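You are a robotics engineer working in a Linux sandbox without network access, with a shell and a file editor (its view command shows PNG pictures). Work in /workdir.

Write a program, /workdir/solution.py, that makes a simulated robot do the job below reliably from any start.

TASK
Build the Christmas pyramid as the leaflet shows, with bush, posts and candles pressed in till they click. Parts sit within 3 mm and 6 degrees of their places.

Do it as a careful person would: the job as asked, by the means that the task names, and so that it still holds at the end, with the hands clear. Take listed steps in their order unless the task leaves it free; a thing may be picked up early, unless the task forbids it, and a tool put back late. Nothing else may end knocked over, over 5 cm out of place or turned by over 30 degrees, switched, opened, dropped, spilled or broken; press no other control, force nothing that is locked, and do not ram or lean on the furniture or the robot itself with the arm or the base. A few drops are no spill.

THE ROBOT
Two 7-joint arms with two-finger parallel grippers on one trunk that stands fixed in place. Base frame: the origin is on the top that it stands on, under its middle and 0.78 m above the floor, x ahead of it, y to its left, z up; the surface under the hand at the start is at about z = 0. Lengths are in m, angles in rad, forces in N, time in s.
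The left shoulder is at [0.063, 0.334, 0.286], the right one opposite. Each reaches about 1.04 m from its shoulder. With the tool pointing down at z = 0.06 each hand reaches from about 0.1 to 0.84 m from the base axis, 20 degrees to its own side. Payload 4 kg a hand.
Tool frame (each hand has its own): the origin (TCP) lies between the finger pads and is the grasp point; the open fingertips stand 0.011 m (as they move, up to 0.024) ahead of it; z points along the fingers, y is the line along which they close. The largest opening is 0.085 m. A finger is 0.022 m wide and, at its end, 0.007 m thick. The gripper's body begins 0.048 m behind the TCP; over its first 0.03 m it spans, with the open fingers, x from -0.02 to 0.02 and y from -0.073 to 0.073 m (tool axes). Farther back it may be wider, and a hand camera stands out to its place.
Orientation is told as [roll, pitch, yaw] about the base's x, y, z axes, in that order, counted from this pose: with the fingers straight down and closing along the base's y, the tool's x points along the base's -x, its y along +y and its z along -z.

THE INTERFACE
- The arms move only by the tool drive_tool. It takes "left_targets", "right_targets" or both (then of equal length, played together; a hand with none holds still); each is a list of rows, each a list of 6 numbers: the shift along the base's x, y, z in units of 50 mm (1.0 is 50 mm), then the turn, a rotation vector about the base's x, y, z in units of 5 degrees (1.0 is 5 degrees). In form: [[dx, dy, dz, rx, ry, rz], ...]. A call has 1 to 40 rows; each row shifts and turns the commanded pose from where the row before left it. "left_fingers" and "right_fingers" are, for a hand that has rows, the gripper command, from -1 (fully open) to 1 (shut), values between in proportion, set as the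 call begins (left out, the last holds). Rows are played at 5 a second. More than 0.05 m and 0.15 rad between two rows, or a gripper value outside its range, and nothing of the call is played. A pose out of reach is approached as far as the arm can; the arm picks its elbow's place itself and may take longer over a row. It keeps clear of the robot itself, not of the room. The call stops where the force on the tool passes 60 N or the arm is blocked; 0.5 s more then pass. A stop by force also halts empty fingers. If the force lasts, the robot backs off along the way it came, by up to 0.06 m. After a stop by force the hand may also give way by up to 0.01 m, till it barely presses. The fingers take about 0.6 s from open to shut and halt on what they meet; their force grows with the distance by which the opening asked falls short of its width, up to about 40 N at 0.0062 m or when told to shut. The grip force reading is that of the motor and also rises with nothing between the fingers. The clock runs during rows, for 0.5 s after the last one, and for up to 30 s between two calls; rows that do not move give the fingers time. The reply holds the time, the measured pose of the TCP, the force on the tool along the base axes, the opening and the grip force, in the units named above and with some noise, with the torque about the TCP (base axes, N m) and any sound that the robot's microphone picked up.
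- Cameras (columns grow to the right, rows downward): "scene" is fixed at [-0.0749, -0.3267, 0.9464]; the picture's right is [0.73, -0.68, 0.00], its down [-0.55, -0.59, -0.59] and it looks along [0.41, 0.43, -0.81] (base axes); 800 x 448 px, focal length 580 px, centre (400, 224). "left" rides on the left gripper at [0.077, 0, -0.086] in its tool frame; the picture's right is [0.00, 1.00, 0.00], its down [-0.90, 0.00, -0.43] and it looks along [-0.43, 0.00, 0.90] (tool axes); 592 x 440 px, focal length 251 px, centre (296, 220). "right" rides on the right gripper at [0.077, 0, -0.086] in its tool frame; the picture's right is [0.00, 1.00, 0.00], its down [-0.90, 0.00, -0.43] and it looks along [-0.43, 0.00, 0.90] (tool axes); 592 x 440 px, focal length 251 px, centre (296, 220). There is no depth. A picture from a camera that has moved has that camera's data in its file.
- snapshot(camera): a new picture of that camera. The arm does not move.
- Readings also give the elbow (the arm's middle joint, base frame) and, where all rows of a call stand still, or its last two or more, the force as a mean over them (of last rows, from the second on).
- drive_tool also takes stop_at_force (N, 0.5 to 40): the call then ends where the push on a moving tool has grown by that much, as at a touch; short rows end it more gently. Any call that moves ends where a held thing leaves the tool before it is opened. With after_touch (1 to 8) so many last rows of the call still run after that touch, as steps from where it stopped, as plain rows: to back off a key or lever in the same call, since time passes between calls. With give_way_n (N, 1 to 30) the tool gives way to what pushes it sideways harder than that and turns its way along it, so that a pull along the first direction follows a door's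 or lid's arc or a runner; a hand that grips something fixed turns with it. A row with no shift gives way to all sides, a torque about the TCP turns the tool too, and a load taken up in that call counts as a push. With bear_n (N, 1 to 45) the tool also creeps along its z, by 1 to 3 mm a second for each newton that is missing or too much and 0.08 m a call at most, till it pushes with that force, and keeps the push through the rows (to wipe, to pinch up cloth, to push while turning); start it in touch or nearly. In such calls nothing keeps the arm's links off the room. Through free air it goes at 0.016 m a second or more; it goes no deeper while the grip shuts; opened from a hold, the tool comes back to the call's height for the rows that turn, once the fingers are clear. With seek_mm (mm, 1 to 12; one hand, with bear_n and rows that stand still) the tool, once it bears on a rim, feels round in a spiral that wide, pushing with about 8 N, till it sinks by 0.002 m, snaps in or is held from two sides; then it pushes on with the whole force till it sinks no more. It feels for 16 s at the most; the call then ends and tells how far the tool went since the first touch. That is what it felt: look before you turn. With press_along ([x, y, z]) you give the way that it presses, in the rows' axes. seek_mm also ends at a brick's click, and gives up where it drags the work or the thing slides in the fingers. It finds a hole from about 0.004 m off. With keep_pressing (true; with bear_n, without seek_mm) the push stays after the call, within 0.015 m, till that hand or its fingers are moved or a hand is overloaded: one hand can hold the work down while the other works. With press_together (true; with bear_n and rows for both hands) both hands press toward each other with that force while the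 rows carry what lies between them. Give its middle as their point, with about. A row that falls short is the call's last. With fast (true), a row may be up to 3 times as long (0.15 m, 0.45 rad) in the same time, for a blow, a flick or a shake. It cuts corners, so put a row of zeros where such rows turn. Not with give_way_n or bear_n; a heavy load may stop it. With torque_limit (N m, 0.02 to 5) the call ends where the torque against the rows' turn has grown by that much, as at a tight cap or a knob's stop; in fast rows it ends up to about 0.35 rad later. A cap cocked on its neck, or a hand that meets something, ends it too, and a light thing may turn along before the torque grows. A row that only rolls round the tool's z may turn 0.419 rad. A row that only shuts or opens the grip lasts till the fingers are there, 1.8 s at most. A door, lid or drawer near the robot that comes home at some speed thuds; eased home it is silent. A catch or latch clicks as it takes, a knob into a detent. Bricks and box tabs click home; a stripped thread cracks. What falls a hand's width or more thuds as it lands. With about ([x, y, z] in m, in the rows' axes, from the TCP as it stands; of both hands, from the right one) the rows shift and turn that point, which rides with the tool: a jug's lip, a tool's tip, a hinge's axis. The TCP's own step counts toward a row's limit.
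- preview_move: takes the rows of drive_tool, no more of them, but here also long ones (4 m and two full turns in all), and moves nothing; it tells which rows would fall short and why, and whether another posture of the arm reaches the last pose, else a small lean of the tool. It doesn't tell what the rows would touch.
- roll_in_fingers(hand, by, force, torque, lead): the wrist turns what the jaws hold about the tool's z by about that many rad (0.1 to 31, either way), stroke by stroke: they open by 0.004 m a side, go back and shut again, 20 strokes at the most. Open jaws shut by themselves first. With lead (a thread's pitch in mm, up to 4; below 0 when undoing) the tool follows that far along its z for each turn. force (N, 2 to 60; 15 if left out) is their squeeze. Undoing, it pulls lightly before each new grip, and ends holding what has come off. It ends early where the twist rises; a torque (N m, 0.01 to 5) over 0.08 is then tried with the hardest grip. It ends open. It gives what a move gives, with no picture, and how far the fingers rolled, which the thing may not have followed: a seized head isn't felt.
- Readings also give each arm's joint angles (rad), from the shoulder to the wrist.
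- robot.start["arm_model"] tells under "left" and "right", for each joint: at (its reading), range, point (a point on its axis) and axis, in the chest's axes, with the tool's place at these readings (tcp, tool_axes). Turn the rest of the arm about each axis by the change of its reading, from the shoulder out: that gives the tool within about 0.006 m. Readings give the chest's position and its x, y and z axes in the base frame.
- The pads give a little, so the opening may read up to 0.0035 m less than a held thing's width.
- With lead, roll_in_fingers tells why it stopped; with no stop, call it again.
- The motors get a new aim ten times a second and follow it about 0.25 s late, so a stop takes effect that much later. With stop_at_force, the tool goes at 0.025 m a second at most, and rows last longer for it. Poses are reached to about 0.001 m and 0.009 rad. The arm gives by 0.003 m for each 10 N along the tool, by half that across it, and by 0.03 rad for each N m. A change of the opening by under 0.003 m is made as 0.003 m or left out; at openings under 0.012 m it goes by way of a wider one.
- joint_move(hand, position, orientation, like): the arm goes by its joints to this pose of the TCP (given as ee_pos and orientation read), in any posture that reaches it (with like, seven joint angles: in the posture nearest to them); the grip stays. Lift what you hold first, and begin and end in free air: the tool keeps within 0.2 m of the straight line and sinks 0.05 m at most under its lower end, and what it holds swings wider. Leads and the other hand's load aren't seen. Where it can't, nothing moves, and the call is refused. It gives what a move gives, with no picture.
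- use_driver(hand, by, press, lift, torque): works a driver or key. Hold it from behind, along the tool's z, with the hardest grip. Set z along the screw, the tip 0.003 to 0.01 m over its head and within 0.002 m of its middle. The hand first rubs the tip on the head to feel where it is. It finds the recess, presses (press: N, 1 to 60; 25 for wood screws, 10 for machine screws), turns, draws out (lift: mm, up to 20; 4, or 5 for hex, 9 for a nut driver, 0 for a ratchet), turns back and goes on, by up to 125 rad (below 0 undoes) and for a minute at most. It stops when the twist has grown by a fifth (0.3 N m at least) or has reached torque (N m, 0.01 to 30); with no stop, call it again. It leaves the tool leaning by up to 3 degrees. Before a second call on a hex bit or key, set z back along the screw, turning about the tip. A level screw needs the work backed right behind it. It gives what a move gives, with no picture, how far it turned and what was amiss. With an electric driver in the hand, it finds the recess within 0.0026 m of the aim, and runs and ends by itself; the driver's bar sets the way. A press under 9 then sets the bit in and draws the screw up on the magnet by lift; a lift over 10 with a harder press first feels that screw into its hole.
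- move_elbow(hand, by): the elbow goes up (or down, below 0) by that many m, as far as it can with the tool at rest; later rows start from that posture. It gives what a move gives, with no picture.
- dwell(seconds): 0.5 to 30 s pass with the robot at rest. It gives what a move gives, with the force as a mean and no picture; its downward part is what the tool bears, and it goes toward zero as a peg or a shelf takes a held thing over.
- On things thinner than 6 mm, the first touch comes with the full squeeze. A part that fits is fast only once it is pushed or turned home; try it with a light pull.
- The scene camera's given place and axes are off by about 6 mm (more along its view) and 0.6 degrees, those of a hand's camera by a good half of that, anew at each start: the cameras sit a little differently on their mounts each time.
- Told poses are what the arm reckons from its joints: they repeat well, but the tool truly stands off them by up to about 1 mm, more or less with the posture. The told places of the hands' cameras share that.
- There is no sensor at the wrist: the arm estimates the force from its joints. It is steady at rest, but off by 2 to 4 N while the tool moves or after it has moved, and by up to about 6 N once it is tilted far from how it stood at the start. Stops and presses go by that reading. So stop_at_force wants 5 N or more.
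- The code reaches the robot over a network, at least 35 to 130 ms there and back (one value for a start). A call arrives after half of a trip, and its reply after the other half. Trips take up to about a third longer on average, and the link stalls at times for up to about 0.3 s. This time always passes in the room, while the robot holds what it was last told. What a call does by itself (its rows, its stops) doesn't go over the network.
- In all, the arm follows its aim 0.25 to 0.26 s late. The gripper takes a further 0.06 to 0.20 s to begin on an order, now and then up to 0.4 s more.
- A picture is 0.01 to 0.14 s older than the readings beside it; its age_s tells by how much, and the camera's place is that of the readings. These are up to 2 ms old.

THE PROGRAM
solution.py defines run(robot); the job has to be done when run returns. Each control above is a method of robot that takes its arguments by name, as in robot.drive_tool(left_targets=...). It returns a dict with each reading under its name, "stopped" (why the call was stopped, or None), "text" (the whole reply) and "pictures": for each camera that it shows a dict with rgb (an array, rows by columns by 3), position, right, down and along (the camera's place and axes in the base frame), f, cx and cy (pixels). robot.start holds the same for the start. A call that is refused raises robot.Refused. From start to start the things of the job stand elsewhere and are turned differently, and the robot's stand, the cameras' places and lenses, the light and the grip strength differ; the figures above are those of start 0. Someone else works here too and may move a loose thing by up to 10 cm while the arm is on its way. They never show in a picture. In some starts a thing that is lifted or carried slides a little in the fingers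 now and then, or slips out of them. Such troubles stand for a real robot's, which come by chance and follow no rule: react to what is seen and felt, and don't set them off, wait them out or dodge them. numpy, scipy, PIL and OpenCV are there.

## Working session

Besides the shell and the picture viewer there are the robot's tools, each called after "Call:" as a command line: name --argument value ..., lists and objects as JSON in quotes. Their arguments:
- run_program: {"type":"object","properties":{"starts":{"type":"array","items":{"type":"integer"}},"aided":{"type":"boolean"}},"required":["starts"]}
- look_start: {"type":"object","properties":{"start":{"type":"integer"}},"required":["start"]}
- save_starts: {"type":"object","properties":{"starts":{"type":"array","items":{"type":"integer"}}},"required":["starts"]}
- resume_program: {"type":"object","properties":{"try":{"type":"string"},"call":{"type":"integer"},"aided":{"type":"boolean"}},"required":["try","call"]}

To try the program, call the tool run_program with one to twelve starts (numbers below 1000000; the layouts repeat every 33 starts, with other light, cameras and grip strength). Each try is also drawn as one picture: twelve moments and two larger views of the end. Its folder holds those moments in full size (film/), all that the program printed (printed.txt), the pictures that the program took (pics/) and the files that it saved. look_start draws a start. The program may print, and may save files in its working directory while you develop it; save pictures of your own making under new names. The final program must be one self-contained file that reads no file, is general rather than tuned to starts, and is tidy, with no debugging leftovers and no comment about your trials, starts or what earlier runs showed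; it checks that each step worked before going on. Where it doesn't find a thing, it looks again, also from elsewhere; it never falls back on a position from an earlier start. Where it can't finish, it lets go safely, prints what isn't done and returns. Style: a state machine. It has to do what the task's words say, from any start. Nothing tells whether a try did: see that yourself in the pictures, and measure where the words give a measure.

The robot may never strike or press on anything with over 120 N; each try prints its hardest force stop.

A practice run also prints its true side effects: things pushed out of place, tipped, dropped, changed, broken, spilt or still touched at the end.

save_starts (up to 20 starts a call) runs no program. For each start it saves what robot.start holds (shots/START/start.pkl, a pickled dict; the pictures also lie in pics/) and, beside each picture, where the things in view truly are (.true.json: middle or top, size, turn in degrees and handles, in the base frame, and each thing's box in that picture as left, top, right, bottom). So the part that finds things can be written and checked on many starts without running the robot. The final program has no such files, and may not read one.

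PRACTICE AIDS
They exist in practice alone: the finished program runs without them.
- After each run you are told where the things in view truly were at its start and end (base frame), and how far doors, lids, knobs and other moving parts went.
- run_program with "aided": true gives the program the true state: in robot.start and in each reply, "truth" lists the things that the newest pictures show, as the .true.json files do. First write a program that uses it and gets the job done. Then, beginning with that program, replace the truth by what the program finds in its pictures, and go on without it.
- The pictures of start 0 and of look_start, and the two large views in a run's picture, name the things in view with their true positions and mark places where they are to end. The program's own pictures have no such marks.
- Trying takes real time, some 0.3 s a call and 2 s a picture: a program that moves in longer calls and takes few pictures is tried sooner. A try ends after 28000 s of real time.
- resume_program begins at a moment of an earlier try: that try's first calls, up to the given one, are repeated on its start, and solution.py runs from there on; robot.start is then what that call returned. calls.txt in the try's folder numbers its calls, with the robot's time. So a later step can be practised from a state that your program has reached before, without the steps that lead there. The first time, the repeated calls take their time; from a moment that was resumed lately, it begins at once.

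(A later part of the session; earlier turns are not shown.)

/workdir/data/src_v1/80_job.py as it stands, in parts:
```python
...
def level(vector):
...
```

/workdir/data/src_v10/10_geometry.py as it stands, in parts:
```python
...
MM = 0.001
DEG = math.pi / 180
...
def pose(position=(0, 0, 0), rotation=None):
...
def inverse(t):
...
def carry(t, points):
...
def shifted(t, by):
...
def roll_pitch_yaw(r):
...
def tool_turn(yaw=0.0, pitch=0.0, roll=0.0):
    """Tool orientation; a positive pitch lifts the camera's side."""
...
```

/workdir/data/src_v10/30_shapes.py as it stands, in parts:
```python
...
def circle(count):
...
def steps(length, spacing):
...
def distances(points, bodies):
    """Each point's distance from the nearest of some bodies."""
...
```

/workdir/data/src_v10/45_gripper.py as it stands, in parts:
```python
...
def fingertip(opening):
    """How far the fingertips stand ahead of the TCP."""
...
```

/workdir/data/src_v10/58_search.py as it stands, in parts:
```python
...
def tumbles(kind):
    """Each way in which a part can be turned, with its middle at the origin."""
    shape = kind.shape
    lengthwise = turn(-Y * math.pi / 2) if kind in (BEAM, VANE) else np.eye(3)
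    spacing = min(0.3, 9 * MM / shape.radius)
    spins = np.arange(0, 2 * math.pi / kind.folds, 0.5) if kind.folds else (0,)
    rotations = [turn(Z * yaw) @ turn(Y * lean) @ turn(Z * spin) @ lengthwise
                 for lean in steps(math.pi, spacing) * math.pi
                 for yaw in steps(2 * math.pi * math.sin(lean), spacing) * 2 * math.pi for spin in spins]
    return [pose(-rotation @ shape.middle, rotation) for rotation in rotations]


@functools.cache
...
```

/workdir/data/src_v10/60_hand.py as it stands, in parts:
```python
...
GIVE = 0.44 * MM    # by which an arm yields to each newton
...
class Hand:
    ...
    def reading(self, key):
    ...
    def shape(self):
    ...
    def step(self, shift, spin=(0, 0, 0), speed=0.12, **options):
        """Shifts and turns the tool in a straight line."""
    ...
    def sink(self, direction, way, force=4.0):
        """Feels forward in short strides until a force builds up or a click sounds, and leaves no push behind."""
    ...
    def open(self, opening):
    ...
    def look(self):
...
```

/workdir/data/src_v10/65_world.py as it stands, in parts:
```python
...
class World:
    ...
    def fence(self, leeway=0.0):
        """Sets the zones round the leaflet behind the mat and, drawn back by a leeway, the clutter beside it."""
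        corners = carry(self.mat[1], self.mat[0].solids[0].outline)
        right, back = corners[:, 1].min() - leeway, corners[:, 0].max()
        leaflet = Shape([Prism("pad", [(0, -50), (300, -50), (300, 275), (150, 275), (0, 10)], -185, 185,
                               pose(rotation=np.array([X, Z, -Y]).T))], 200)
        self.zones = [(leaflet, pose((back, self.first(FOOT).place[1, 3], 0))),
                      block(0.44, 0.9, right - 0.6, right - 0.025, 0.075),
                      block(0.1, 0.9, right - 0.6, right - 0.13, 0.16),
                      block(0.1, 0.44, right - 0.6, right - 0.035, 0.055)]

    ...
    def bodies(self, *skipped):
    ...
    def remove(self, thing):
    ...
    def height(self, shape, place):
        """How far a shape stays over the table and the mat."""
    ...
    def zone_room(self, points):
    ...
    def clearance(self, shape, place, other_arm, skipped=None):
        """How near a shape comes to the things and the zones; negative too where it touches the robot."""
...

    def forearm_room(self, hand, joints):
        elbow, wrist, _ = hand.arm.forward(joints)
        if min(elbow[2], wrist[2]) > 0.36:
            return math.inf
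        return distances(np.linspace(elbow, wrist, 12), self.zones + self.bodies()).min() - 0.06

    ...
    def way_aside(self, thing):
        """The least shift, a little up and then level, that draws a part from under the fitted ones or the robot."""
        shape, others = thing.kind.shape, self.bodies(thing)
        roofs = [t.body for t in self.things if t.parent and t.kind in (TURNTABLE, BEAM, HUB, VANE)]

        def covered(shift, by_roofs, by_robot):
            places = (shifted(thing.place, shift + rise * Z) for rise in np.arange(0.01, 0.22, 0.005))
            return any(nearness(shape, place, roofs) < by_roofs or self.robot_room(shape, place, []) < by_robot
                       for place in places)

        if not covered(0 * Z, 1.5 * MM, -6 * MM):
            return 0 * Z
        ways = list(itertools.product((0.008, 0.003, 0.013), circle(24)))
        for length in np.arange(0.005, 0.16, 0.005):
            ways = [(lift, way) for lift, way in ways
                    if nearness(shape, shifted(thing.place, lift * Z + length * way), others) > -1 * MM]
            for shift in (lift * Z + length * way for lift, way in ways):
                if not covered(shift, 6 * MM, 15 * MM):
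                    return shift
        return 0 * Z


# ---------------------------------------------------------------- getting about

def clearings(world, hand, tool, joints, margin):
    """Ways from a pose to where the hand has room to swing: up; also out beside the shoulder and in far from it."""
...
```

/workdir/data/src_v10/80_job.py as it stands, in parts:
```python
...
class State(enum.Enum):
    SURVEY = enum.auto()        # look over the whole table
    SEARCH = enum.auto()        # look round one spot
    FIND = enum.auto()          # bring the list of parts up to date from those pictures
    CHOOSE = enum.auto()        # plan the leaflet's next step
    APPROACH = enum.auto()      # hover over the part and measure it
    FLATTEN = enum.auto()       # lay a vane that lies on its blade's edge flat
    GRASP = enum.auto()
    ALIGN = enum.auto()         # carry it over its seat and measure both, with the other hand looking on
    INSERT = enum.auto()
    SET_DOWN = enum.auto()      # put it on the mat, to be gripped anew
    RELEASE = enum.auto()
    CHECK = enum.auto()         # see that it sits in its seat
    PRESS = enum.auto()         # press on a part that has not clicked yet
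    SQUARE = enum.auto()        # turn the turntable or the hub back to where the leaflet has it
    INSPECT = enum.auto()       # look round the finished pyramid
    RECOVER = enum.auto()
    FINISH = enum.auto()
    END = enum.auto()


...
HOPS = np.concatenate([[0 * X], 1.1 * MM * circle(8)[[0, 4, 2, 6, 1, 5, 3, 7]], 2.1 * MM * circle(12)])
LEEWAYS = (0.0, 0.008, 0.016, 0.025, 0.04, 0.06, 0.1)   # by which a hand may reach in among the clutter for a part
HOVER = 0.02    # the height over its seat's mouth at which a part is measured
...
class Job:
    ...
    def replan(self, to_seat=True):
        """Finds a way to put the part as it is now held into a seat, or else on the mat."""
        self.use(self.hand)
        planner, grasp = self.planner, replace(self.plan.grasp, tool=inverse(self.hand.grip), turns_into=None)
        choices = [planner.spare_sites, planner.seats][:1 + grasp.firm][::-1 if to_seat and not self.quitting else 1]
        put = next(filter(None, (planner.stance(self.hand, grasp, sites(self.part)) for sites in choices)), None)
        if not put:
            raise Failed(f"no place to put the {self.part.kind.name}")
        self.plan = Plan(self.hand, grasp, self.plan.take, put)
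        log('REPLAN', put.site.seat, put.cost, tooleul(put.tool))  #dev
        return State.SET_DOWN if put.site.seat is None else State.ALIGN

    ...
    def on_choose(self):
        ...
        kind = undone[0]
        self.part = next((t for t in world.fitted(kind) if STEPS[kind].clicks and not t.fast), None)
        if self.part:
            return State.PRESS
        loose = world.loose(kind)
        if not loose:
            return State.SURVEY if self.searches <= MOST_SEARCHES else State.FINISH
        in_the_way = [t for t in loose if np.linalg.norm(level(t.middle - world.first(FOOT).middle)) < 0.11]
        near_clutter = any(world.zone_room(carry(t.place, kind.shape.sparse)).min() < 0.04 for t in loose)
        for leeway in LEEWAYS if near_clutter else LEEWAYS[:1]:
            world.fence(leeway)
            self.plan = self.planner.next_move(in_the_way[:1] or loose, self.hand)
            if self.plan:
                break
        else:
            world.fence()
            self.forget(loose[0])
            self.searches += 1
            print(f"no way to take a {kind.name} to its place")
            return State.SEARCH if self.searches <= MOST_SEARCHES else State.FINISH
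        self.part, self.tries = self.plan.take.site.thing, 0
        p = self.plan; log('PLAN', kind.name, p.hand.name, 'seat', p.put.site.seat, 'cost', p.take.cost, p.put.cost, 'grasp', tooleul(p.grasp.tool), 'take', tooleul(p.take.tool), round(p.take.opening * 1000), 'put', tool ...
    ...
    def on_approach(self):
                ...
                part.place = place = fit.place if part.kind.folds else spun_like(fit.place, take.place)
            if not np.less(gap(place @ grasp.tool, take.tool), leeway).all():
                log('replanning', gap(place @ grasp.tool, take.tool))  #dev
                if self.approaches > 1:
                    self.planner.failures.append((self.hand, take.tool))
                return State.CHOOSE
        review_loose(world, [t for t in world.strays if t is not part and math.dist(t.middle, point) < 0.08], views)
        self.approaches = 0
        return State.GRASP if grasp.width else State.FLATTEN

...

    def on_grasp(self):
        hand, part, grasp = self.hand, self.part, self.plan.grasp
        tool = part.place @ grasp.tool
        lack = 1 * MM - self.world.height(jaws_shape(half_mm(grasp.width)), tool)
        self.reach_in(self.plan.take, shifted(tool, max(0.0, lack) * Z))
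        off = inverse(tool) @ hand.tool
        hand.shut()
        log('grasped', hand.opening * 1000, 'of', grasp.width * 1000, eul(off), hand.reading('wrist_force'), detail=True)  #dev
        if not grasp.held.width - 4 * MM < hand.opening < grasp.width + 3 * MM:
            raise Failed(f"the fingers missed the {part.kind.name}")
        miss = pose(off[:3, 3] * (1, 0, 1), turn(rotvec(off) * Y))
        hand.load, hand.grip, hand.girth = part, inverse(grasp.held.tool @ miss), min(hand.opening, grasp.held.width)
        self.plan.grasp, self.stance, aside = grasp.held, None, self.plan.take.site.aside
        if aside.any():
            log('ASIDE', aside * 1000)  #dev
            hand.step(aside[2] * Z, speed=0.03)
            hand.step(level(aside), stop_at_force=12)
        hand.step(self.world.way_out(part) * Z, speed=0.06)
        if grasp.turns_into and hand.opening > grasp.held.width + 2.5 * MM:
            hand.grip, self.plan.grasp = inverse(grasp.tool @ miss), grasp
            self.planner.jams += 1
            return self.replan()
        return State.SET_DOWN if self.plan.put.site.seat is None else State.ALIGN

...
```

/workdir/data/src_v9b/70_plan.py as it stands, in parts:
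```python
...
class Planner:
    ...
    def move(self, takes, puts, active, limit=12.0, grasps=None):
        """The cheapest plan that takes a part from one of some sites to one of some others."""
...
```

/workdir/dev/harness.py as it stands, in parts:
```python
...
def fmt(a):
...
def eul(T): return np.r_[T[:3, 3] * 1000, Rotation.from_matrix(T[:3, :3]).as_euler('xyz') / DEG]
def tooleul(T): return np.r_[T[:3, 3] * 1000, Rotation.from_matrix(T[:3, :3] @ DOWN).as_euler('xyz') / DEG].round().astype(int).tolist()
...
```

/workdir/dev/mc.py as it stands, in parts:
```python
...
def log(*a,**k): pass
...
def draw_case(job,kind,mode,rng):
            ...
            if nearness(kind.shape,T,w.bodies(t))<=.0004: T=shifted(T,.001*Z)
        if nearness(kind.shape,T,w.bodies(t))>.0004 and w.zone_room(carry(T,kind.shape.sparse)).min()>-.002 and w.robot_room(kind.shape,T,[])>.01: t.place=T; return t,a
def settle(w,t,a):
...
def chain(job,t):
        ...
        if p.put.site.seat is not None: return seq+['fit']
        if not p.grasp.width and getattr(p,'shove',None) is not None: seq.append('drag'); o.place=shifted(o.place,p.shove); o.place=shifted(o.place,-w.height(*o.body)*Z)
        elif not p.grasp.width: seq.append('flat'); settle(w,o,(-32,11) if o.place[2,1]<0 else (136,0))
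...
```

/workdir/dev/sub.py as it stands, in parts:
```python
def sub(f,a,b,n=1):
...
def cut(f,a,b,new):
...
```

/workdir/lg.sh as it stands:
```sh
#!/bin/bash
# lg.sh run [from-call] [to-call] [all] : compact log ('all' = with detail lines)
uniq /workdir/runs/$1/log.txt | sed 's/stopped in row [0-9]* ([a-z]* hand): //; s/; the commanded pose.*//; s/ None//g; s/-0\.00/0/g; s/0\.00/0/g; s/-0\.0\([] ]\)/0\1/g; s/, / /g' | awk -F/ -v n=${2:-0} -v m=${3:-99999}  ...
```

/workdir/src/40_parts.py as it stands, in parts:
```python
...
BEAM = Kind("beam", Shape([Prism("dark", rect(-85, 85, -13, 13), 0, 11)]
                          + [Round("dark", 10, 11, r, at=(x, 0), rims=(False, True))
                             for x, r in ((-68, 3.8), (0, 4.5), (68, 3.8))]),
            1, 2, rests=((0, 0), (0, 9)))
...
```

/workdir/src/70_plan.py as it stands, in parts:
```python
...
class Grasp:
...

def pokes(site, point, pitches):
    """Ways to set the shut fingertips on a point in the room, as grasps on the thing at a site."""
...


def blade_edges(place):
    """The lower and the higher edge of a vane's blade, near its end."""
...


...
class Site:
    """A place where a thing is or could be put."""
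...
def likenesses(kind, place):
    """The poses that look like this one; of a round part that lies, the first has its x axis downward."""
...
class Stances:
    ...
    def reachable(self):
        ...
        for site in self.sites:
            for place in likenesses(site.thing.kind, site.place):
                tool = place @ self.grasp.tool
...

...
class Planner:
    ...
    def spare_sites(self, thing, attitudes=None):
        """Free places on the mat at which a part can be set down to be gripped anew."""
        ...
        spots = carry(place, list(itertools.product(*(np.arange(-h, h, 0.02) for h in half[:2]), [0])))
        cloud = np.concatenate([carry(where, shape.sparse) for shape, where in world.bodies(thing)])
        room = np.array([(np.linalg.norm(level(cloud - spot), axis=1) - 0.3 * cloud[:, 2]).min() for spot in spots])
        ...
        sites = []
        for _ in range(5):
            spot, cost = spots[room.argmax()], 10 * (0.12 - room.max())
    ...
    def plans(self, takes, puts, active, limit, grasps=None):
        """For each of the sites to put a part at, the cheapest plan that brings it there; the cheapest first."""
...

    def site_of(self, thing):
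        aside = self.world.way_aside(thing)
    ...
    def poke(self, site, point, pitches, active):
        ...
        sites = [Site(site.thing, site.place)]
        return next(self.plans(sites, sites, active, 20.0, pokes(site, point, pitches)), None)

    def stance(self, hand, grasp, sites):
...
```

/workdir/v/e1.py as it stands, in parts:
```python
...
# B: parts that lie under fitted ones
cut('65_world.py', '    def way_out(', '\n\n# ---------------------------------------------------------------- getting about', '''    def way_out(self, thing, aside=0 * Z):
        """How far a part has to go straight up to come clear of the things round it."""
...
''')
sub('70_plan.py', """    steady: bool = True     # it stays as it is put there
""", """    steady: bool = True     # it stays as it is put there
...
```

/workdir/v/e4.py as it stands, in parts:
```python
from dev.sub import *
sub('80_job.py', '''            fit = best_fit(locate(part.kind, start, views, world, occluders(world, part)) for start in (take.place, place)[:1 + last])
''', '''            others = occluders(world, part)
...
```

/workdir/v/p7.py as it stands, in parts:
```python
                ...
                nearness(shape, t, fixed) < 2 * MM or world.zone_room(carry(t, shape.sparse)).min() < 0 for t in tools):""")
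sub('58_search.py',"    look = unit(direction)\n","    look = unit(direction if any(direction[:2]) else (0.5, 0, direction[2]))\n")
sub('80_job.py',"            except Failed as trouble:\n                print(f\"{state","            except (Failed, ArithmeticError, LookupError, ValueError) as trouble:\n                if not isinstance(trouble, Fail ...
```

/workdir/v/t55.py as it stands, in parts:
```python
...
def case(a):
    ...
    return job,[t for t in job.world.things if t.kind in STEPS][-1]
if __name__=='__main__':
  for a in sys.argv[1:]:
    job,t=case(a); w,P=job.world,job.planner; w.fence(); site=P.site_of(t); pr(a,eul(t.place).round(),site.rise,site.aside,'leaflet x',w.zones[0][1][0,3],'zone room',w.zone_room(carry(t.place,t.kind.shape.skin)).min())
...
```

View /workdir/v/a.jpg

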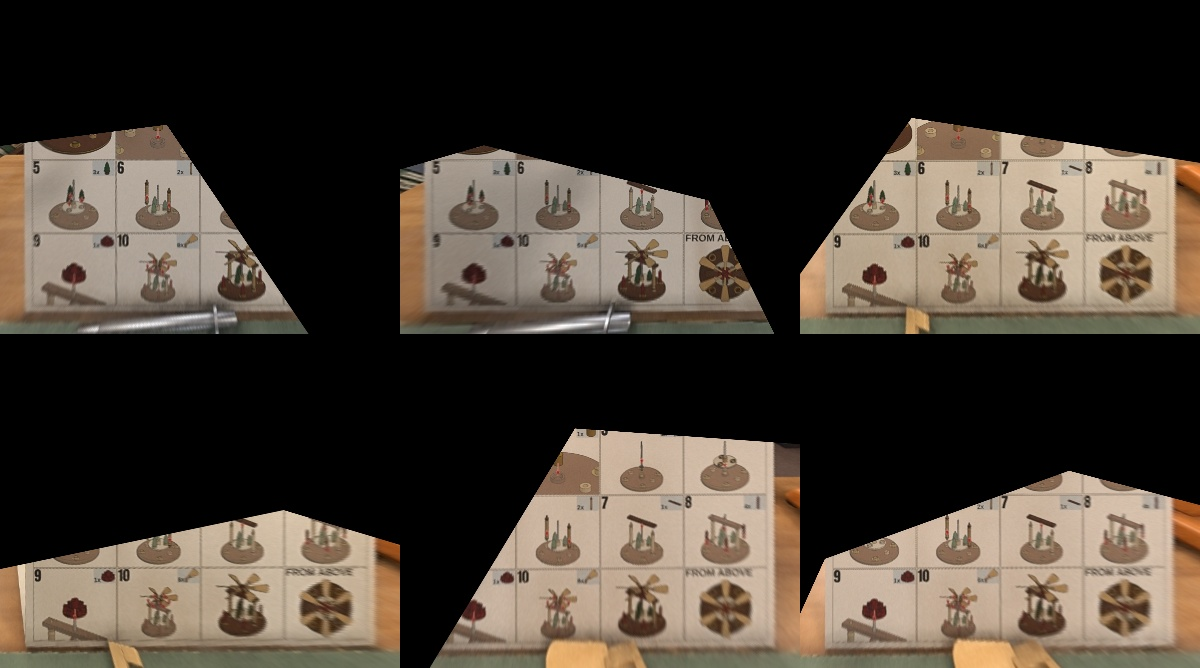

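```bash
cd /workdir; cat dev/sub.py; cat src/10_geometry.py | sed -n 1,127p; grep -n "def distances" -A12 src/30_shapes.py; grep -n "class Shape" -A40 src/30_shapes.py
```

```text
def sub(f,a,b,n=1):
    p='/workdir/src/'+f; s=open(p).read(); assert s.count(a)>=1,(f,a); assert n==0 or s.count(a)==n,(f,a,s.count(a)); open(p,'w').write(s.replace(a,b))
def cut(f,a,b,new):
    "replace from the start of a up to (not including) b"
    p='/workdir/src/'+f; s=open(p).read(); i=s.index(a); j=len(s) if b is None else s.index(b,i); open(p,'w').write(s[:i]+new+s[j:])
"""Builds the Christmas pyramid in the leaflet's order.

The parts are found and measured by fitting their shapes to the edges in the hand cameras' pictures. A planner picks
the hand, the grasp and the way for each, and the state machine at the end of the file (Job) carries that out, checks
each step and takes up again what has slipped or been moved. Lengths are in m unless it says otherwise.
"""

import enum
import functools
import heapq
import itertools
import math
import re
from dataclasses import dataclass, field, replace

import cv2
import numpy as np
from scipy import ndimage
from scipy.spatial.transform import Rotation

MM = 0.001
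DEG = math.pi / 180
X, Y, Z = np.eye(3)
HANDS = ("left", "right")
DOWN = np.diag([-1.0, 1.0, -1.0])


# ---------------------------------------------------------------- rigid motions

def unit(v):
    v = np.asarray(v, float)
    return v / np.maximum(np.linalg.norm(v, axis=-1, keepdims=True), 1e-12)


def wrap(angle, period=2 * math.pi):
    return (angle + period / 2) % period - period / 2


def turn(vector):
    """Rotation matrix of a rotation vector."""
    return cv2.Rodrigues(np.asarray(vector, float).reshape(3, 1))[0]


def rotvec(matrix):
    return Rotation.from_matrix(matrix[:3, :3]).as_rotvec()


def pose(position=(0, 0, 0), rotation=None):
    out = np.eye(4)
    out[:3, 3] = position
    if rotation is not None:
        out[:3, :3] = rotation
    return out


def inverse(t):
    return pose(-t[:3, :3].T @ t[:3, 3], t[:3, :3].T)


def carry(t, points):
    return np.asarray(points) @ t[:3, :3].T + t[:3, 3]


def shifted(t, by):
    return pose(t[:3, 3] + by, t[:3, :3])


def difference(a, b):
    """The shift and the rotation vector that take one pose to another."""
    return np.r_[b[:3, 3] - a[:3, 3], rotvec(b[:3, :3] @ a[:3, :3].T)]


def nudge(place, step, pivot):
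    """A pose moved by a shift and by a turn about a point."""
    rotation = turn(step[3:])
    return pose(pivot + step[:3] + rotation @ (place[:3, 3] - pivot), rotation @ place[:3, :3])


def between(a, b, share):
    return nudge(a, share * difference(a, b), a[:3, 3])


def gap(a, b):
    """Distance and angle from one pose to another."""
    cosine = (np.trace(b[:3, :3] @ a[:3, :3].T) - 1) / 2
    return float(np.linalg.norm(b[:3, 3] - a[:3, 3])), math.acos(min(1.0, max(-1.0, cosine)))


def swing(a, b):
    """The least rotation that takes direction a to direction b."""
    axis = np.cross(a, b)
    if np.linalg.norm(axis) < 1e-9:
        axis = 1e-12 * np.cross(a, X if abs(a[0]) < 0.9 else Y)
    return turn(axis / np.linalg.norm(axis) * math.atan2(np.linalg.norm(axis), np.dot(a, b)))


def yaw_of(t):
    return math.atan2(t[1, 0] - t[0, 1], t[0, 0] + t[1, 1])


def roll_pitch_yaw(r):
    pitch = math.atan2(-r[2, 0], math.hypot(r[0, 0], r[1, 0]))
    return [math.atan2(r[2, 1], r[2, 2]), pitch, math.atan2(r[1, 0], r[0, 0])]


def lean_of(t):
    return math.acos(min(1.0, max(-1.0, t[2, 2])))


def level(vector):
    return vector * np.array([1.0, 1.0, 0.0])


def spun_like(place, other):
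    """A pose turned about its own z so as to come as near as it can to another's orientation."""
    return pose(place[:3, 3], swing(other[:3, 2], place[:3, 2]) @ other[:3, :3])


def segment_distance(points, a, b):
    share = np.clip((points - a) @ (b - a) / max((b - a) @ (b - a), 1e-12), 0, 1)
    return np.linalg.norm(points - a - np.outer(share, b - a), axis=1)


def tool_turn(yaw=0.0, pitch=0.0, roll=0.0):
    """Tool orientation; a positive pitch lifts the camera's side."""
    return turn(Z * yaw) @ turn(Y * pitch) @ turn(X * roll) @ DOWN

166:def distances(points, bodies):
167-    """Each point's distance from the nearest of some bodies."""
168-    return np.min([shape.distance(carry(inverse(place), points)) for shape, place in bodies], 0)
105:class Shape:
106-    """A rigid thing made of convex solids."""
107-
108-    def __init__(self, solids, spacing=2.0, paint=None):
109-        self.solids, spacing = solids, spacing * MM
110-        edges = [(e, s.paint) for s in solids for e in s.edges(spacing)]
111-        flanks = [(s.flanks(spacing), s.paint) for s in solids]
112-        self.edges = np.concatenate([e for e, _ in edges])
113-        self.flanks = np.concatenate([f for f, _ in flanks])
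114-        self.paints = np.array([p for rows, p in edges + flanks + flanks for _ in rows])
115-        self.palette, counts = np.unique(self.paints, return_counts=True)
116-        self.main_paint = paint or self.palette[counts.argmax()]
117-        planes = [s.planes() for s in solids]
118-        self.normals = np.concatenate([n for n, _ in planes])
119-        self.reaches = np.concatenate([r for _, r in planes])
120-        self.firsts = np.cumsum([0] + [len(r) for _, r in planes[:-1]])
121-        self.skin, self.sparse = (np.concatenate([s.skin(pitch) for s in solids]) for pitch in (5 * MM, 20 * MM))
122-        self.hulls = [s.skin(8 * MM) for s in solids]
123-        self.middle = (self.skin.min(0) + self.skin.max(0)) / 2
124-        self.radius = np.linalg.norm(self.skin - self.middle, axis=1).max()
125-
126-    def distance(self, points):
127-        """A lower bound of each point's distance from the shape; negative inside."""
128-        return np.maximum.reduceat(points @ self.normals.T - self.reaches, self.firsts, 1).min(1)
129-
130-    def hides(self, points, eye):
131-        """Whether the shape stands between each point and the eye."""
132-        ray = eye - points
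133-        depth = self.reaches - 0.15 * MM - points @ self.normals.T
134-        rate = ray @ self.normals.T
135-        cross = depth / np.where(abs(rate) < 1e-12, 1e-12, rate)
136-        enter = np.maximum.reduceat(np.where(rate < -1e-12, cross, 0), self.firsts, 1)
137-        leave = np.minimum.reduceat(np.where(rate < -1e-12, 1, cross), self.firsts, 1)
138-        return (np.maximum(enter, 0) < np.minimum(leave, 1)).any(1)
139-
140-    def contour(self, eye):
141-        """Edge points that an eye sees, with tangents, outward directions (zero on creases) and paints."""
142-        point, tangent, n1, n2 = self.edges.transpose(1, 0, 2)
143-        front1, front2 = ((eye - point) * n1).sum(1) > 0, ((eye - point) * n2).sum(1) > 0
144-        points, tangents, seen = [point], [tangent], [front1 | front2]
145-        outward = [(n1 + n2) * (front1 != front2)[:, None]]
```

```bash
cd /workdir; cp -r src data/src_v11a; python3 - <<'E'
import sys; sys.path.insert(0,'dev')
from sub import *
# beam: its two faces look alike
sub('58_search.py','''    return [pose(-rotation @ shape.middle, rotation) for rotation in rotations]
''','''    return [pose(-rotation @ shape.middle, rotation) for rotation in rotations
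            if kind is not BEAM or rotation[2, 2] > 0]    # the beam's two faces are alike
''')
# leaflet zone
sub('65_world.py','''        """Sets the zones round the leaflet behind the mat and, drawn back by a leeway, the clutter beside it."""''','''        """Sets the zones round the leaflet behind the mat and the clutter beside it, drawn back by a leeway."""''')
sub('65_world.py','corners[:, 1].min() - leeway, corners[:, 0].max()','corners[:, 1].min() - leeway, corners[:, 0].max() + min(leeway, 5 * MM)')
sub('65_world.py','-185, 185,','-212, 212,')
sub('65_world.py','''    def forearm_room(self''','''    def openness(self, spots, skipped):
        """How much room a hand has over each of some spots; tall things count as nearer."""
        cloud = np.concatenate([carry(where, shape.sparse) for shape, where in self.bodies(skipped)])
        room = np.array([(np.linalg.norm(level(cloud - spot), axis=1) - 0.3 * cloud[:, 2]).min() for spot in spots])
        return np.minimum(room, self.zone_room(spots) - 0.04).clip(max=0.12) - 0.3 * (0.24 - spots[:, 0]).clip(min=0)

    def forearm_room(self''')
sub('65_world.py','''        return 0 * Z


# -----''','''        return 0 * Z

    def slideways(self, thing):
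        """For each direction in which a part can slide without meeting anything, the shifts along it."""
        def room(shift):
            place = shifted(thing.place, shift + 2 * MM * Z)
            return min(self.clearance(thing.kind.shape, place, [], thing), self.height(thing.kind.shape, place))

        least = min(room(0 * Z), 1 * MM) - 1.5 * MM
        ways = (np.outer(np.arange(0.01, 0.17, 0.01), way) for way in circle(24))
        return filter(None, (list(itertools.takewhile(lambda shift: room(shift) > least, way)) for way in ways))


# -----''')
cut('70_plan.py','        cloud = np.concatenate([carry(where','        for _ in range(5):','''        room, sites = world.openness(spots, thing), []
''')
cut('70_plan.py','def pokes(site','def blade_edges','''def pokes(place, point, pitches, cost=0.0):
    """Ways to set the shut fingertips on a point in the room, as grasps on a thing in this pose."""
    grasps, back = [], inverse(place)
    for yaw, pitch in itertools.product(steps(16, 1) * 2 * math.pi, pitches):
        rotation = tool_turn(yaw, pitch * DEG)
        tool = pose(point - rotation @ (-11 * MM * np.sign(pitch), 0, fingertip(0)), rotation)
        grasps.append(Grasp(back @ tool, carry(back, point), 0.0, cost + abs(pitch) / 15))
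    return grasps


def ridge(thing):
    """Points on top of a part that lies, along its length."""
    skin = carry(thing.place, thing.kind.shape.skin)
    middle = skin.mean(0)
    lengths = (skin - middle) @ np.linalg.svd(level(skin - middle), full_matrices=False)[2][0]
    slices = (skin[abs(lengths - at) < 5 * MM] for at in np.interp((0.5, 0.3, 0.7, 0.12, 0.88), (0, 1),
                                                                   (lengths.min(), lengths.max())))
    return np.array([points[points[:, 2] > points[:, 2].max() - 1 * MM].mean(0) for points in slices if len(points)])


''')
sub('70_plan.py','for place in likenesses(site.thing.kind, site.place):','for place in likenesses(site.thing.kind, site.place) if self.grasp.width else [site.place]:')
sub('70_plan.py','''    def site_of(self, thing):''','''    def drag(self, things, active):
        """A plan that draws one of these parts along under the shut fingertips, to where there is more room."""
        world, thing = self.world, things[0]
        points, sites = ridge(thing), []
        at_present = world.openness(points, thing).mean()
        for shifts in world.slideways(thing):
            gains = [world.openness(points + shift, thing).mean() - at_present - 0.1 * np.linalg.norm(shift)
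                     for shift in shifts]
            sites += [Site(thing, thing.place, 0.01, cost=max(0.0, 3 - 60 * gains[k]), aside=shifts[k])
                      for k in {np.argmax(gains), np.argmax(gains[:3])} if gains[k] > 3 * MM]
        grasps = [grasp for rank, point in enumerate(points)
                  for grasp in pokes(thing.place, point + 3 * MM * Z, (0, 15, -15, 30, -30, 50), 0.5 * rank)]
        sites = sorted(sites, key=lambda site: site.cost)[:10]
        return next(self.plans(sites, sites, active, 20.0, grasps), None) if sites else None

    def site_of(self, thing):''')
sub('70_plan.py','pokes(site, point, pitches)), None)','pokes(site.place, point, pitches)), None)')
# job
sub('80_job.py','''    GRASP = enum.auto()
''','''    DRAG = enum.auto()          # draw a part out of a corner where the fingers cannot get round it
    GRASP = enum.auto()
''')
cut('80_job.py','        near_clutter = any(','            if self.plan:\n                break','''        fenced_in = any(world.zone_room(carry(t.place, kind.shape.sparse)).min() < 0.04 for t in loose)
        ways = self.planner.next_move, self.planner.drag
        for way, leeway in itertools.product(ways, LEEWAYS if fenced_in else LEEWAYS[:1]):
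            world.fence(leeway)
            self.plan = way(in_the_way[:1] or loose, self.hand)
''')
sub('80_job.py','return State.GRASP if grasp.width else State.FLATTEN','return State.GRASP if grasp.width else State.DRAG if take.site.aside.any() else State.FLATTEN')
sub('80_job.py','''    def on_grasp(self):''','''    def on_drag(self):
        hand, part, aside = self.hand, self.part, self.plan.take.site.aside
        log('DRAG', hand.name, tooleul(hand.tool), eul(self.part.place), aside * 1000)  #dev
        self.detours, self.spot = self.detours + 1, part.middle + aside / 2
        self.world.remove(part)
        hand.move(shifted(part.place @ self.plan.grasp.tool, 2 * MM * Z), 0.05, stop_at_force=12)
        hand.sink(-Z, 0.013, force=3)
        hand.step(-5 * GIVE * Z, speed=0.025)
        log('pressed', tooleul(hand.tool), hand.reading('wrist_force')); hand.look()  #dev
        hand.step(aside, stop_at_force=15)
        log('dragged', tooleul(hand.tool), hand.reading('wrist_force')); hand.look()  #dev
        hand.step(0.04 * Z, speed=0.06)
        return State.SEARCH

    def on_grasp(self):''')
sub('80_job.py','''            self.planner.jams += 1
            return self.replan()
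''','''            self.planner.jams += 1
            return State.SET_DOWN if self.plan.put.site.seat is None else self.replan()
''')
cut('80_job.py','        choices = [planner.spare_sites','        if not put:','''        choices = [planner.spare_sites, planner.seats][:1 + grasp.firm][::-1 if to_seat and not self.quitting else 1]
        choices.append(lambda part: planner.spare_sites(part, [np.array(roll_pitch_yaw(part.place)[:2]) / DEG]))
        put = next(filter(None, (planner.stance(self.hand, grasp, sites(self.part)) for sites in choices)), None)
''')
E
sed -i 's/t.place=T; return t,a/t.place=T; return t,a/; s/getattr(p,.shove.,None) is not None/p.take.site.aside.any()/; s/shifted(o.place,p.shove)/shifted(o.place,p.take.site.aside)/' dev/mc.py
./build.sh dev; cat > v/t57.py <<'E'
exec(open('/workdir/v/t55.py').read().replace("if __name__=='__main__':\n  for","if 0:\n  for"))
for a in sys.argv[1:]:
    job,t=case(a); t0=time.process_time(); job.searches=0; job.plan=None; job.on_choose(); p=job.plan
    pr(a,fmt(eul(t.place)),p and (p.hand.name,tooleul(p.take.tool),p.grasp.width,round(p.take.cost,1),(p.take.site.aside*1000).round()),'%.1f'%(time.process_time()-t0),flush=True); pr(chain(job,t),'%.1f'%(time.process_time()-t0))
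E
OMP_NUM_THREADS=1 python3 v/t57.py 037_start320:811 037_start322:911 037_start314:134 2>&1 | cut -c1-220
```

```text
2990 solution.py
037_start320:811 [491.6 81.5 28.0 133.5 -0.5 98.2] ('left', [493, 84, 60, 0, -30, 79], 0.0, np.float64(4.4), array([ -34., -126.,    0.])) 44.6
['drag', 'move', 'tip', 'fit'] 100.6
037_start322:911 [502.9 15.3 28.5 133.2 -0.5 165.2] ('left', [482, 33, 50, 0, 0, 101], 0.0, np.float64(1.5), array([  0., 160.,   0.])) 20.7
['drag', 'move', 'tip', 'fit'] 47.3
037_start314:134 [508.3 -119.9 18.4 -94.7 78.4 -2.1] ('right', [497, 15, 47, 0, 50, 124], 0.0, np.float64(3.7), array([-50.,   0.,   0.])) 151.1
['drag', 'move', 'fit'] 308.7
```

```bash
cd /workdir; python3 - <<'E'
import sys; sys.path.insert(0,'dev')
from sub import *
sub('80_job.py','''        fenced_in = any(world.zone_room(carry(t.place, kind.shape.sparse)).min() < 0.04 for t in loose)
''','''        near_clutter = any(distances(carry(t.place, kind.shape.sparse), world.zones[1:]).min() < 0.04 for t in loose)
''')
sub('80_job.py','LEEWAYS if fenced_in else LEEWAYS[:1]','LEEWAYS if near_clutter else LEEWAYS[:2]')
sub('80_job.py',"# by which a hand may reach in among the clutter for a part","# by which a hand may reach into the zones for a part")
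E
./build.sh dev 2; cat dev/harness.py | head -70
```

```text
2990 solution.py


# ======== development harness
import glob, os, pickle, time, traceback
np.set_printoptions(precision=2, suppress=True, linewidth=250)
DEV = dict(calls=0, t=0, pics=0, t0=time.time())
def fmt(a):
    if isinstance(a, (float, np.floating)): return '%.2f' % a
    if isinstance(a, np.ndarray): return '[' + ' '.join(('%.2f' if abs(a).max() < 3 else '%.1f') % x for x in a.ravel()) + ']'
    if isinstance(a, (list, tuple)): return '(' + ' '.join(map(fmt, a)) + ')'
    return str(a)
def log(*a, detail=False):
    with open('log.txt', 'a') as f: f.write('%d/%d %s' % (DEV['calls'], DEV['t'], '~' * bool(detail)) + ' '.join(map(fmt, a)) + '\n')
import builtins
def print(*a):
    t = ' '.join(map(str, a))
    if t.startswith(('cpu', 'not done', 'the pyramid')) or 'Error' in t or not os.path.exists('log.txt'): builtins.print(t)
    else: DEV.setdefault('said', []).append(t); log('said', t, detail=':' in t)
def eul(T): return np.r_[T[:3, 3] * 1000, Rotation.from_matrix(T[:3, :3]).as_euler('xyz') / DEG]
def tooleul(T): return np.r_[T[:3, 3] * 1000, Rotation.from_matrix(T[:3, :3] @ DOWN).as_euler('xyz') / DEG].round().astype(int).tolist()
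def show(tag, v, items, others=(), c=None, size=360):
    sh, T = items[-1]; half = max(0.035, min(sh.radius * 1.15, 0.09)) if c is None else 0.045
    c = carry(T, sh.middle) if c is None else c
    uv = v.project(c); s = size / (2 * half * v.focal / max(0.03, carry(inverse(v.camera), c)[2])); org = uv - size / 2 / s
    im = cv2.warpAffine(v.rgb, np.array([[s, 0, -s * org[0]], [0, s, -s * org[1]]]), (size, size), flags=cv2.INTER_CUBIC)
    for sh, T in items:
        for q in (v.project(carry(T, v.contour(sh, T, [o for o in others if o[0] is not sh or o[1] is not T])[0])) - org) * s:
            if 0 < q.min() and q.max() < size: cv2.circle(im, tuple((q * 8).round().astype(int)), 6, (0, 255, 255), -1, cv2.LINE_AA, 3)
    DEV['pics'] += 1; name = '%04d_%03d_%s' % (DEV['calls'], DEV['pics'] % 1000, tag)
    cv2.putText(im, name, (3, 12), 0, 0.45, (255, 255, 0), 1)
    os.makedirs('o', exist_ok=True); cv2.imwrite('o/' + name + '.jpg', im[..., ::-1])
def truth_of(link, thing):
    T = [t for t in link.readings.get('truth') or [] if thing.kind.name in t['name']]
    if not T or thing.kind.name == 'vane holder': return ''
    t = min(T, key=lambda t: np.linalg.norm(thing.middle - t['centre']))
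    return ('truth', (t['centre'] - thing.middle) * 1000, t['yaw'], t['tilt'])
def named():
    d = {k: v for k, v in globals().items() if isinstance(v, Kind)}
    d.update({k + '.shape': v.shape for k, v in list(d.items())})
    d.update({'stand ' + k.name: v for k, v in STANDS.items()})
    d.update({'step%d' % i: s for i, s in enumerate(STEPS.values())})
    d.update({k: v for k, v in globals().items() if isinstance(v, type) and v.__module__ == Kind.__module__})
    d.update({'State.' + s.name: s for s in State})
    return d
def checkpoint(job, state):
    if state.name not in ('CHOOSE', 'INSERT', 'ALIGN', 'FIND', 'RECOVER') or DEV.get('last') == DEV['calls']: return
    DEV['last'] = DEV['calls']
    ids = {id(v): k for k, v in named().items()}; ids[id(job.link)] = 'link'
    class P(pickle.Pickler):
        def persistent_id(s, o): return ids.get(id(o))
        def reducer_override(s, o):
            if id(type(o)) in ids and not isinstance(o, (type, enum.Enum)): return object.__new__, (type(o),), o.__dict__
            return NotImplemented
    os.makedirs('ck', exist_ok=True); views = job.views
    with open('ck/%d.pkl' % DEV['calls'], 'wb') as f: job.saved = {k: v for k, v in job.link.readings.items() if k != 'pictures'}; P(f).dump((job, state))
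    r = job.link.readings
    with open('ck/index.txt', 'a') as f: f.write(' '.join(map(str, [DEV['calls'], r['t'], *r['left_joint angles'], *r['right_joint angles']])) + '\n')
    log('--', state.name, 'cpu %.0f real %.0f' % (time.process_time(), time.time() - DEV['t0']), detail=True)
    if state.name == 'CHOOSE' and sum(bool(t.parent) for t in job.world.things) >= STOP: raise Stop()
class Stop(BaseException): pass
def restore(path, link):
    d = named(); d['link'] = link
    class U(pickle.Unpickler):
        def persistent_load(s, k): return d.get(k, Link)
    job, state = U(open(path, 'rb')).load()
    for k in ('detours', 'approaches'): job.__dict__.setdefault(k, 0)
    job.__dict__.setdefault('unheard', []); job.__dict__.setdefault('searched', []); job.planner.__dict__.setdefault('jams', 0)
    for h in job.hands: h.__dict__.setdefault('girth', job.plan.grasp.width if job.plan else None)
    if job.plan: job.plan.take.site.__dict__.setdefault('aside', 0 * Z)
    for t in job.world.things: t.__dict__.setdefault('doubts', 2 * t.__dict__.pop('doubted', 0))
```

Call:
resume_program --try "037_start314" --call 134

```text
start 314: the program ran to its end; ended at 679 s after 221 calls; force stops 0; side effects: none; picture: runs/038_start314/film.png
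truly, at the start (base frame, m): pyramid foot middle [0.36, -0.08, 0.025], turned -90.0 degrees; steel spindle middle [0.47, -0.33, 0.097], turned -90.0 degrees; white turntable middle [0.477, -0.423, 0.023], turned -88.0 degrees; turned spruce middle [0.402, -0.232, 0.038], turned -90.0 degrees; turned spruce middle [0.402, -0.284, 0.038], turned -90.0 degrees; turned spruce middle [0.218, -0.416, 0.038], turned 79.0 degrees; cross beam middle [0.163, -0.055, 0.015], turned -66.0 degrees; red hub middle [0.455, 0.07, 0.027], turned -90.0 degrees; wooden vane middle [0.429, 0.384, 0.007], turned 9.0 degrees; wooden vane middle [0.253, 0.216, 0.022], turned -90.0 degrees; wooden vane middle [0.253, 0.15, 0.022], turned -90.0 degrees; wooden vane middle [0.413, 0.282, 0.022], turned -90.0 degrees; wooden vane middle [0.413, 0.216, 0.022], turned -90.0 degrees; wooden vane middle [0.413, 0.15, 0.022], turned -90.0 degrees; brass bush middle [0.257, 0.101, 0.021], turned -169.0 degrees; turned post middle [0.47, -0.21, 0.083], turned -90.0 degrees
truly, at the end (base frame, m): pyramid foot middle [0.36, -0.08, 0.025], turned -90.0 degrees; steel spindle middle [0.237, 0.062, 0.015], turned -54.0 degrees; white turntable middle [0.477, -0.423, 0.023], turned -88.0 degrees; turned spruce middle [0.402, -0.232, 0.038], turned -90.0 degrees; turned spruce middle [0.402, -0.284, 0.038], turned -90.0 degrees; turned spruce middle [0.218, -0.416, 0.038], turned 79.0 degrees; cross beam middle [0.163, -0.055, 0.015], turned -66.0 degrees; red hub middle [0.452, 0.073, 0.027], turned -89.0 degrees; wooden vane middle [0.429, 0.384, 0.007], turned 9.0 degrees; wooden vane middle [0.253, 0.216, 0.022], turned -90.0 degrees; wooden vane middle [0.253, 0.15, 0.022], turned -90.0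 degrees; wooden vane middle [0.413, 0.282, 0.022], turned -90.0 degrees; wooden vane middle [0.413, 0.216, 0.022], turned -90.0 degrees; wooden vane middle [0.413, 0.15, 0.022], turned -90.0 degrees; brass bush middle [0.36, -0.08, 0.041], turned 162.0 degrees; turned post middle [0.47, -0.21, 0.083], turned -90.0 degrees
solution.py:2365: UserWarning: Gimbal lock detected. Setting third angle to zero since it is not possible to uniquely determine all angles.
  state = getattr(self, "on_" + (state if self.strain < 1.1 else State.FINISH).name.lower())()
not done: spindle, turntable, spruce, spruce, spruce, post, post, beam, candle, candle, candle, candle, hub, vane, vane, vane, vane, vane, vane
cpu 168 real 955
```

```bash
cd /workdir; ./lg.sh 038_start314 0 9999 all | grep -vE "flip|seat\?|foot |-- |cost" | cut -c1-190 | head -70
```

```text
0/0 resume 1.00 /workdir/runs/037_start314/ck 134
134/0 found spindle (0.36 0.30) ((697 129 1 8 0 0))
134/0 found spindle (0.64 0.44) ((508 -120 18 -95 78 -2))
134/0 found vane holder (0.47 0.30 0.26) 
137/371 ~close 0.73 277.41 latest 0.74 277.44 moved [-0.78 0.57 0 0.01 1.58 -0.40] 
139/373 ~close 0.71 450.53 latest 0.65 171.05 moved [0.0 0.4 -0.3 -0.2 1.0 -4.7] 
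139/373 DRAG right (497 15 94 1 51 124) [507.9 -120.2 18.2 -99.5 78.3 -6.9] [-50.0 0.0 0.0]
141/377 ~    sink 4.50 lag 0.20 [-0.60 -0.10 0.50]
142/378 ~    sink 9.00 lag 4.10 [-1.6 0.5 7.7]
144/380 pressed (498 16 41 0 51 124) [0.3 -2.0 6.7]
146/383 dragged (446 16 39 1 51 124) [2.30 -1.20 -0.20]
157/403 found spindle (0.23 0.21) ((538 -132 0 0 0 -1))
157/403 found spindle (0.64 0.30) ((490 -120 19 95 76 -177))
157/403 found vane holder (0.38 0.32) 
160/435 ~close 0.67 175.40 latest 0.66 177.35 moved [16.9 2.3 1.7 1.0 -7.6 0.0] 
162/437 ~close 0.64 402.84 latest 0.70 221.03 moved [-0.6 -0.1 -0.1 -0.3 -0.5 6.3] 
165/441 ~grasped 7.90 of 7.60 [0.39 -0.04 0.11 -0.07 0.38 -0.21] [1.00 -1.00 2.40]
171/453 ~    sink 4.50 lag 0 [-0.90 0.60 0.60]
172/454 ~    sink 9.00 lag 0.20 [-1.50 0.10 1.00]
173/455 ~    sink 13.50 lag 0.50 [-0.80 1.30 0.60]
174/456 ~    sink 16.00 lag 0.90 [-0.9 1.0 4.1]
179/463 close 0.30 186.67 latest 0.33 186.75 moved [-0.7 -1.0 -0.1 -2.0 1.0 17.3] 
181/465 close 0.55 483.19 latest 0.63 298.13 moved [-1.4 2.9 -0.4 0.6 0.6 16.8] 
184/469 ~grasped 7.90 of 7.60 [0.49 -0.09 -0.55 0.11 0.13 0.15] [-1.00 -0.40 2.10]
188/474 ~    sink 4.50 lag 0.10 [0.50 2.00 0.10]
189/475 ~    sink 9.00 lag 0.40 [0.4 3.6 1.4]
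190/476 ~    sink 13.50 lag 0.50 [-0.30 0 2.00]
191/477 ~    sink 16.00 lag 1.50 [1.8 1.0 5.5]
197/485 close 0.34 187.11 latest 0.36 187.12 moved [-0.2 -3.4 0.8 1.3 0.1 0.0] 
199/486 ~close 0.69 482.16 latest 0.63 295.14 moved [-0.5 -0.7 0.9 -0.4 0.3 -20.7] 
202/491 ~grasped 7.90 of 7.60 [-0.27 0.22 -0.40 -0.22 0.15 -0.08] [-0.20 0.30 1.70]
206/495 ~    sink 4.50 lag 0 [-0.10 -0.50 1.20]
207/496 ~    sink 9.00 lag 0.50 [0.30 0.10 0.80]
208/497 ~    sink 13.50 lag 0.10 [0.1 -0.7 3.6]
209/498 ~    sink 16.00 lag 1.70 [2.0 -1.2 3.0]
215/506 ~close 0.73 188.91 latest 0.73 188.90 moved [-0.9 0.2 -0.2 -0.2 0.3 10.3] 
217/508 ~close 0.70 486.76 latest 0.62 296.51 moved [-0.8 0.4 -0.1 -0.4 0.5 -14.6] 
220/512 ~grasped 7.90 of 7.60 [-0.70 0.38 -0.01 -0.22 0.15 -0.17] [1.20 -2.60 2.00]
224/517 ~    sink 4.50 lag 0 [0.50 0.30 0.60]
225/518 ~    sink 9.00 lag 0 [3.0 1.4 2.8]
226/519 ~    sink 13.50 lag 0.20 [1.8 1.5 3.1]
227/520 ~    sink 16.00 lag 1.50 [2.3 1.2 5.1]
233/528 close 0.27 190.36 latest 0.31 190.35 moved [17.4 0.7 -0.5 2.5 -9.7 -0.1] 
235/529 ~close 0.69 482.92 latest 0.66 295.27 moved [-0.9 0.4 0.9 0.3 0.5 20.1] 
238/534 ~grasped 7.90 of 7.60 [0.44 -0.54 0.18 -0.12 0.28 0.08] [-1.00 -2.80 1.70]
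242/538 ~    sink 4.50 lag 0 [0.30 1.00 -0.80]
243/539 ~    sink 9.00 lag 0.20 [0.90 1.10 0.50]
244/540 ~    sink 13.50 lag -0.10 [1.00 0.80 2.70]
245/541 ~    sink 16.00 lag 1.50 [2.0 0.5 4.7]
251/549 ~close 0.72 186.80 latest 0.73 186.81 moved [-0.9 0.6 0.5 0 0.3 8.0] 
253/551 ~close 0.72 484.54 latest 0.65 296.41 moved [-1.2 0.7 0.5 -0.2 0.7 -13.0] 
256/555 ~grasped 7.90 of 7.60 [0.05 0.34 -0.18 -0.17 0.10 -0.12] [-1.00 -0.10 2.00]
260/560 ~    sink 4.50 lag 0.40 [0.20 0.50 0.60]
261/561 ~    sink 9.00 lag -0.20 [0.80 0.10 0.60]
262/561 ~    sink 13.50 lag -0.30 [1.10 0.80 0]
263/562 ~    sink 16.00 lag 0.50 [0.10 0.70 2.40]
268/570 ~close 0.73 187.85 latest 0.74 187.86 moved [-0.89 -0.03 0.04 -0.18 0.29 2.17] 
270/571 ~close 0.69 484.54 latest 0.59 296.58 moved [-0.6 0.3 0.2 -0.3 0.7 -9.2] 
273/576 ~grasped 7.90 of 7.60 [0.05 -0.97 0.08 0.01 -0.12 0.19] [-0.50 -0.90 1.30]
277/581 ~    sink 4.50 lag 0.10 [0.40 1.30 0.20]
278/581 ~    sink 9.00 lag -0.10 [-0.90 2.40 0.30]
279/582 ~    sink 13.50 lag -0.50 [1.50 1.40 -1.60]
280/583 ~    sink 16.00 lag 0.70 [2.60 1.10 1.10]
285/590 ~close 0.70 190.27 latest 0.71 190.26 moved [-0.8 0.8 -1.2 0.1 0.2 4.6] 
287/592 ~close 0.72 485.65 latest 0.64 296.44 moved [-0.6 1.0 -1.2 0.2 -0.2 -13.5] 
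290/596 ~grasped 7.90 of 7.60 [0.01 0.03 -0.14 0.17 -0.14 0.05] [-1.4 -2.0 3.4]
294/601 ~    sink 4.50 lag 0.30 [0.40 0 0.90]
295/602 ~    sink 9.00 lag 0 [3.0 0.9 0.5]
296/603 ~    sink 13.50 lag 0.20 [1.80 0.40 -0.70]
297/604 ~    sink 16.00 lag 0.60 [3.5 -0.2 3.2]
```

```bash
cd /workdir; ./lg.sh 038_start314 0 9999 all | grep -E "PLAN|~cost" | cut -c1-190 | head -24
```

```text
134/0 ~cost 11.75 3.71 3.71
134/0 PLAN spindle right seat cost 3.71 3.71 grasp (-31 -1 135 -39 -34 35) take (497 15 47 0 50 124) 0 put (497 15 47 0 50 124) 0
157/403 ~cost 5.91 1.78 0.63
157/403 ~cost 5.92 1.47 0.68
157/403 PLAN spindle right seat cost 1.78 0.63 grasp (23 0 70 0 90 0) take (486 -49 39 15 -1 -92) 14 put (251 75 39 -15 -2 22) 24
176/459 ~cost 3.71 0.10 0.60
176/459 ~cost 5.92 1.47 0.68
176/459 PLAN spindle right seat cost 0.10 0.60 grasp (20 0 70 0 90 0) take (253 70 37 0 -2 22) 24 put (253 70 37 0 -2 22) 24
194/481 ~cost 3.64 0.07 0.57
194/481 ~cost 5.92 1.47 0.68
194/481 PLAN spindle right seat cost 0.07 0.57 grasp (20 0 70 0 90 0) take (253 70 37 0 -2 22) 24 put (253 70 37 0 -2 22) 24
212/502 ~cost 3.64 0.07 0.57
212/502 ~cost 5.92 1.47 0.68
212/502 PLAN spindle right seat cost 0.07 0.57 grasp (20 0 70 0 90 0) take (253 70 37 0 -2 22) 24 put (253 70 37 0 -2 22) 24
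230/524 ~cost 3.65 0.07 0.57
230/524 ~cost 5.92 1.47 0.68
230/524 PLAN spindle right seat cost 0.07 0.57 grasp (20 0 70 0 90 0) take (253 70 37 0 -2 22) 24 put (253 70 37 0 -2 22) 24
248/545 ~cost 3.65 0.08 0.57
248/545 ~cost 5.92 1.47 0.68
248/545 PLAN spindle right seat cost 0.08 0.57 grasp (20 0 70 0 90 0) take (253 70 37 0 -2 22) 24 put (253 70 37 0 -2 22) 24
265/566 ~cost 3.64 0.07 0.57
265/566 ~cost 5.92 1.47 0.68
265/566 PLAN spindle right seat cost 0.07 0.57 grasp (20 0 70 0 90 0) take (253 70 37 0 -2 22) 24 put (253 70 37 0 -2 22) 24
282/587 ~cost 3.65 0.07 0.57
```

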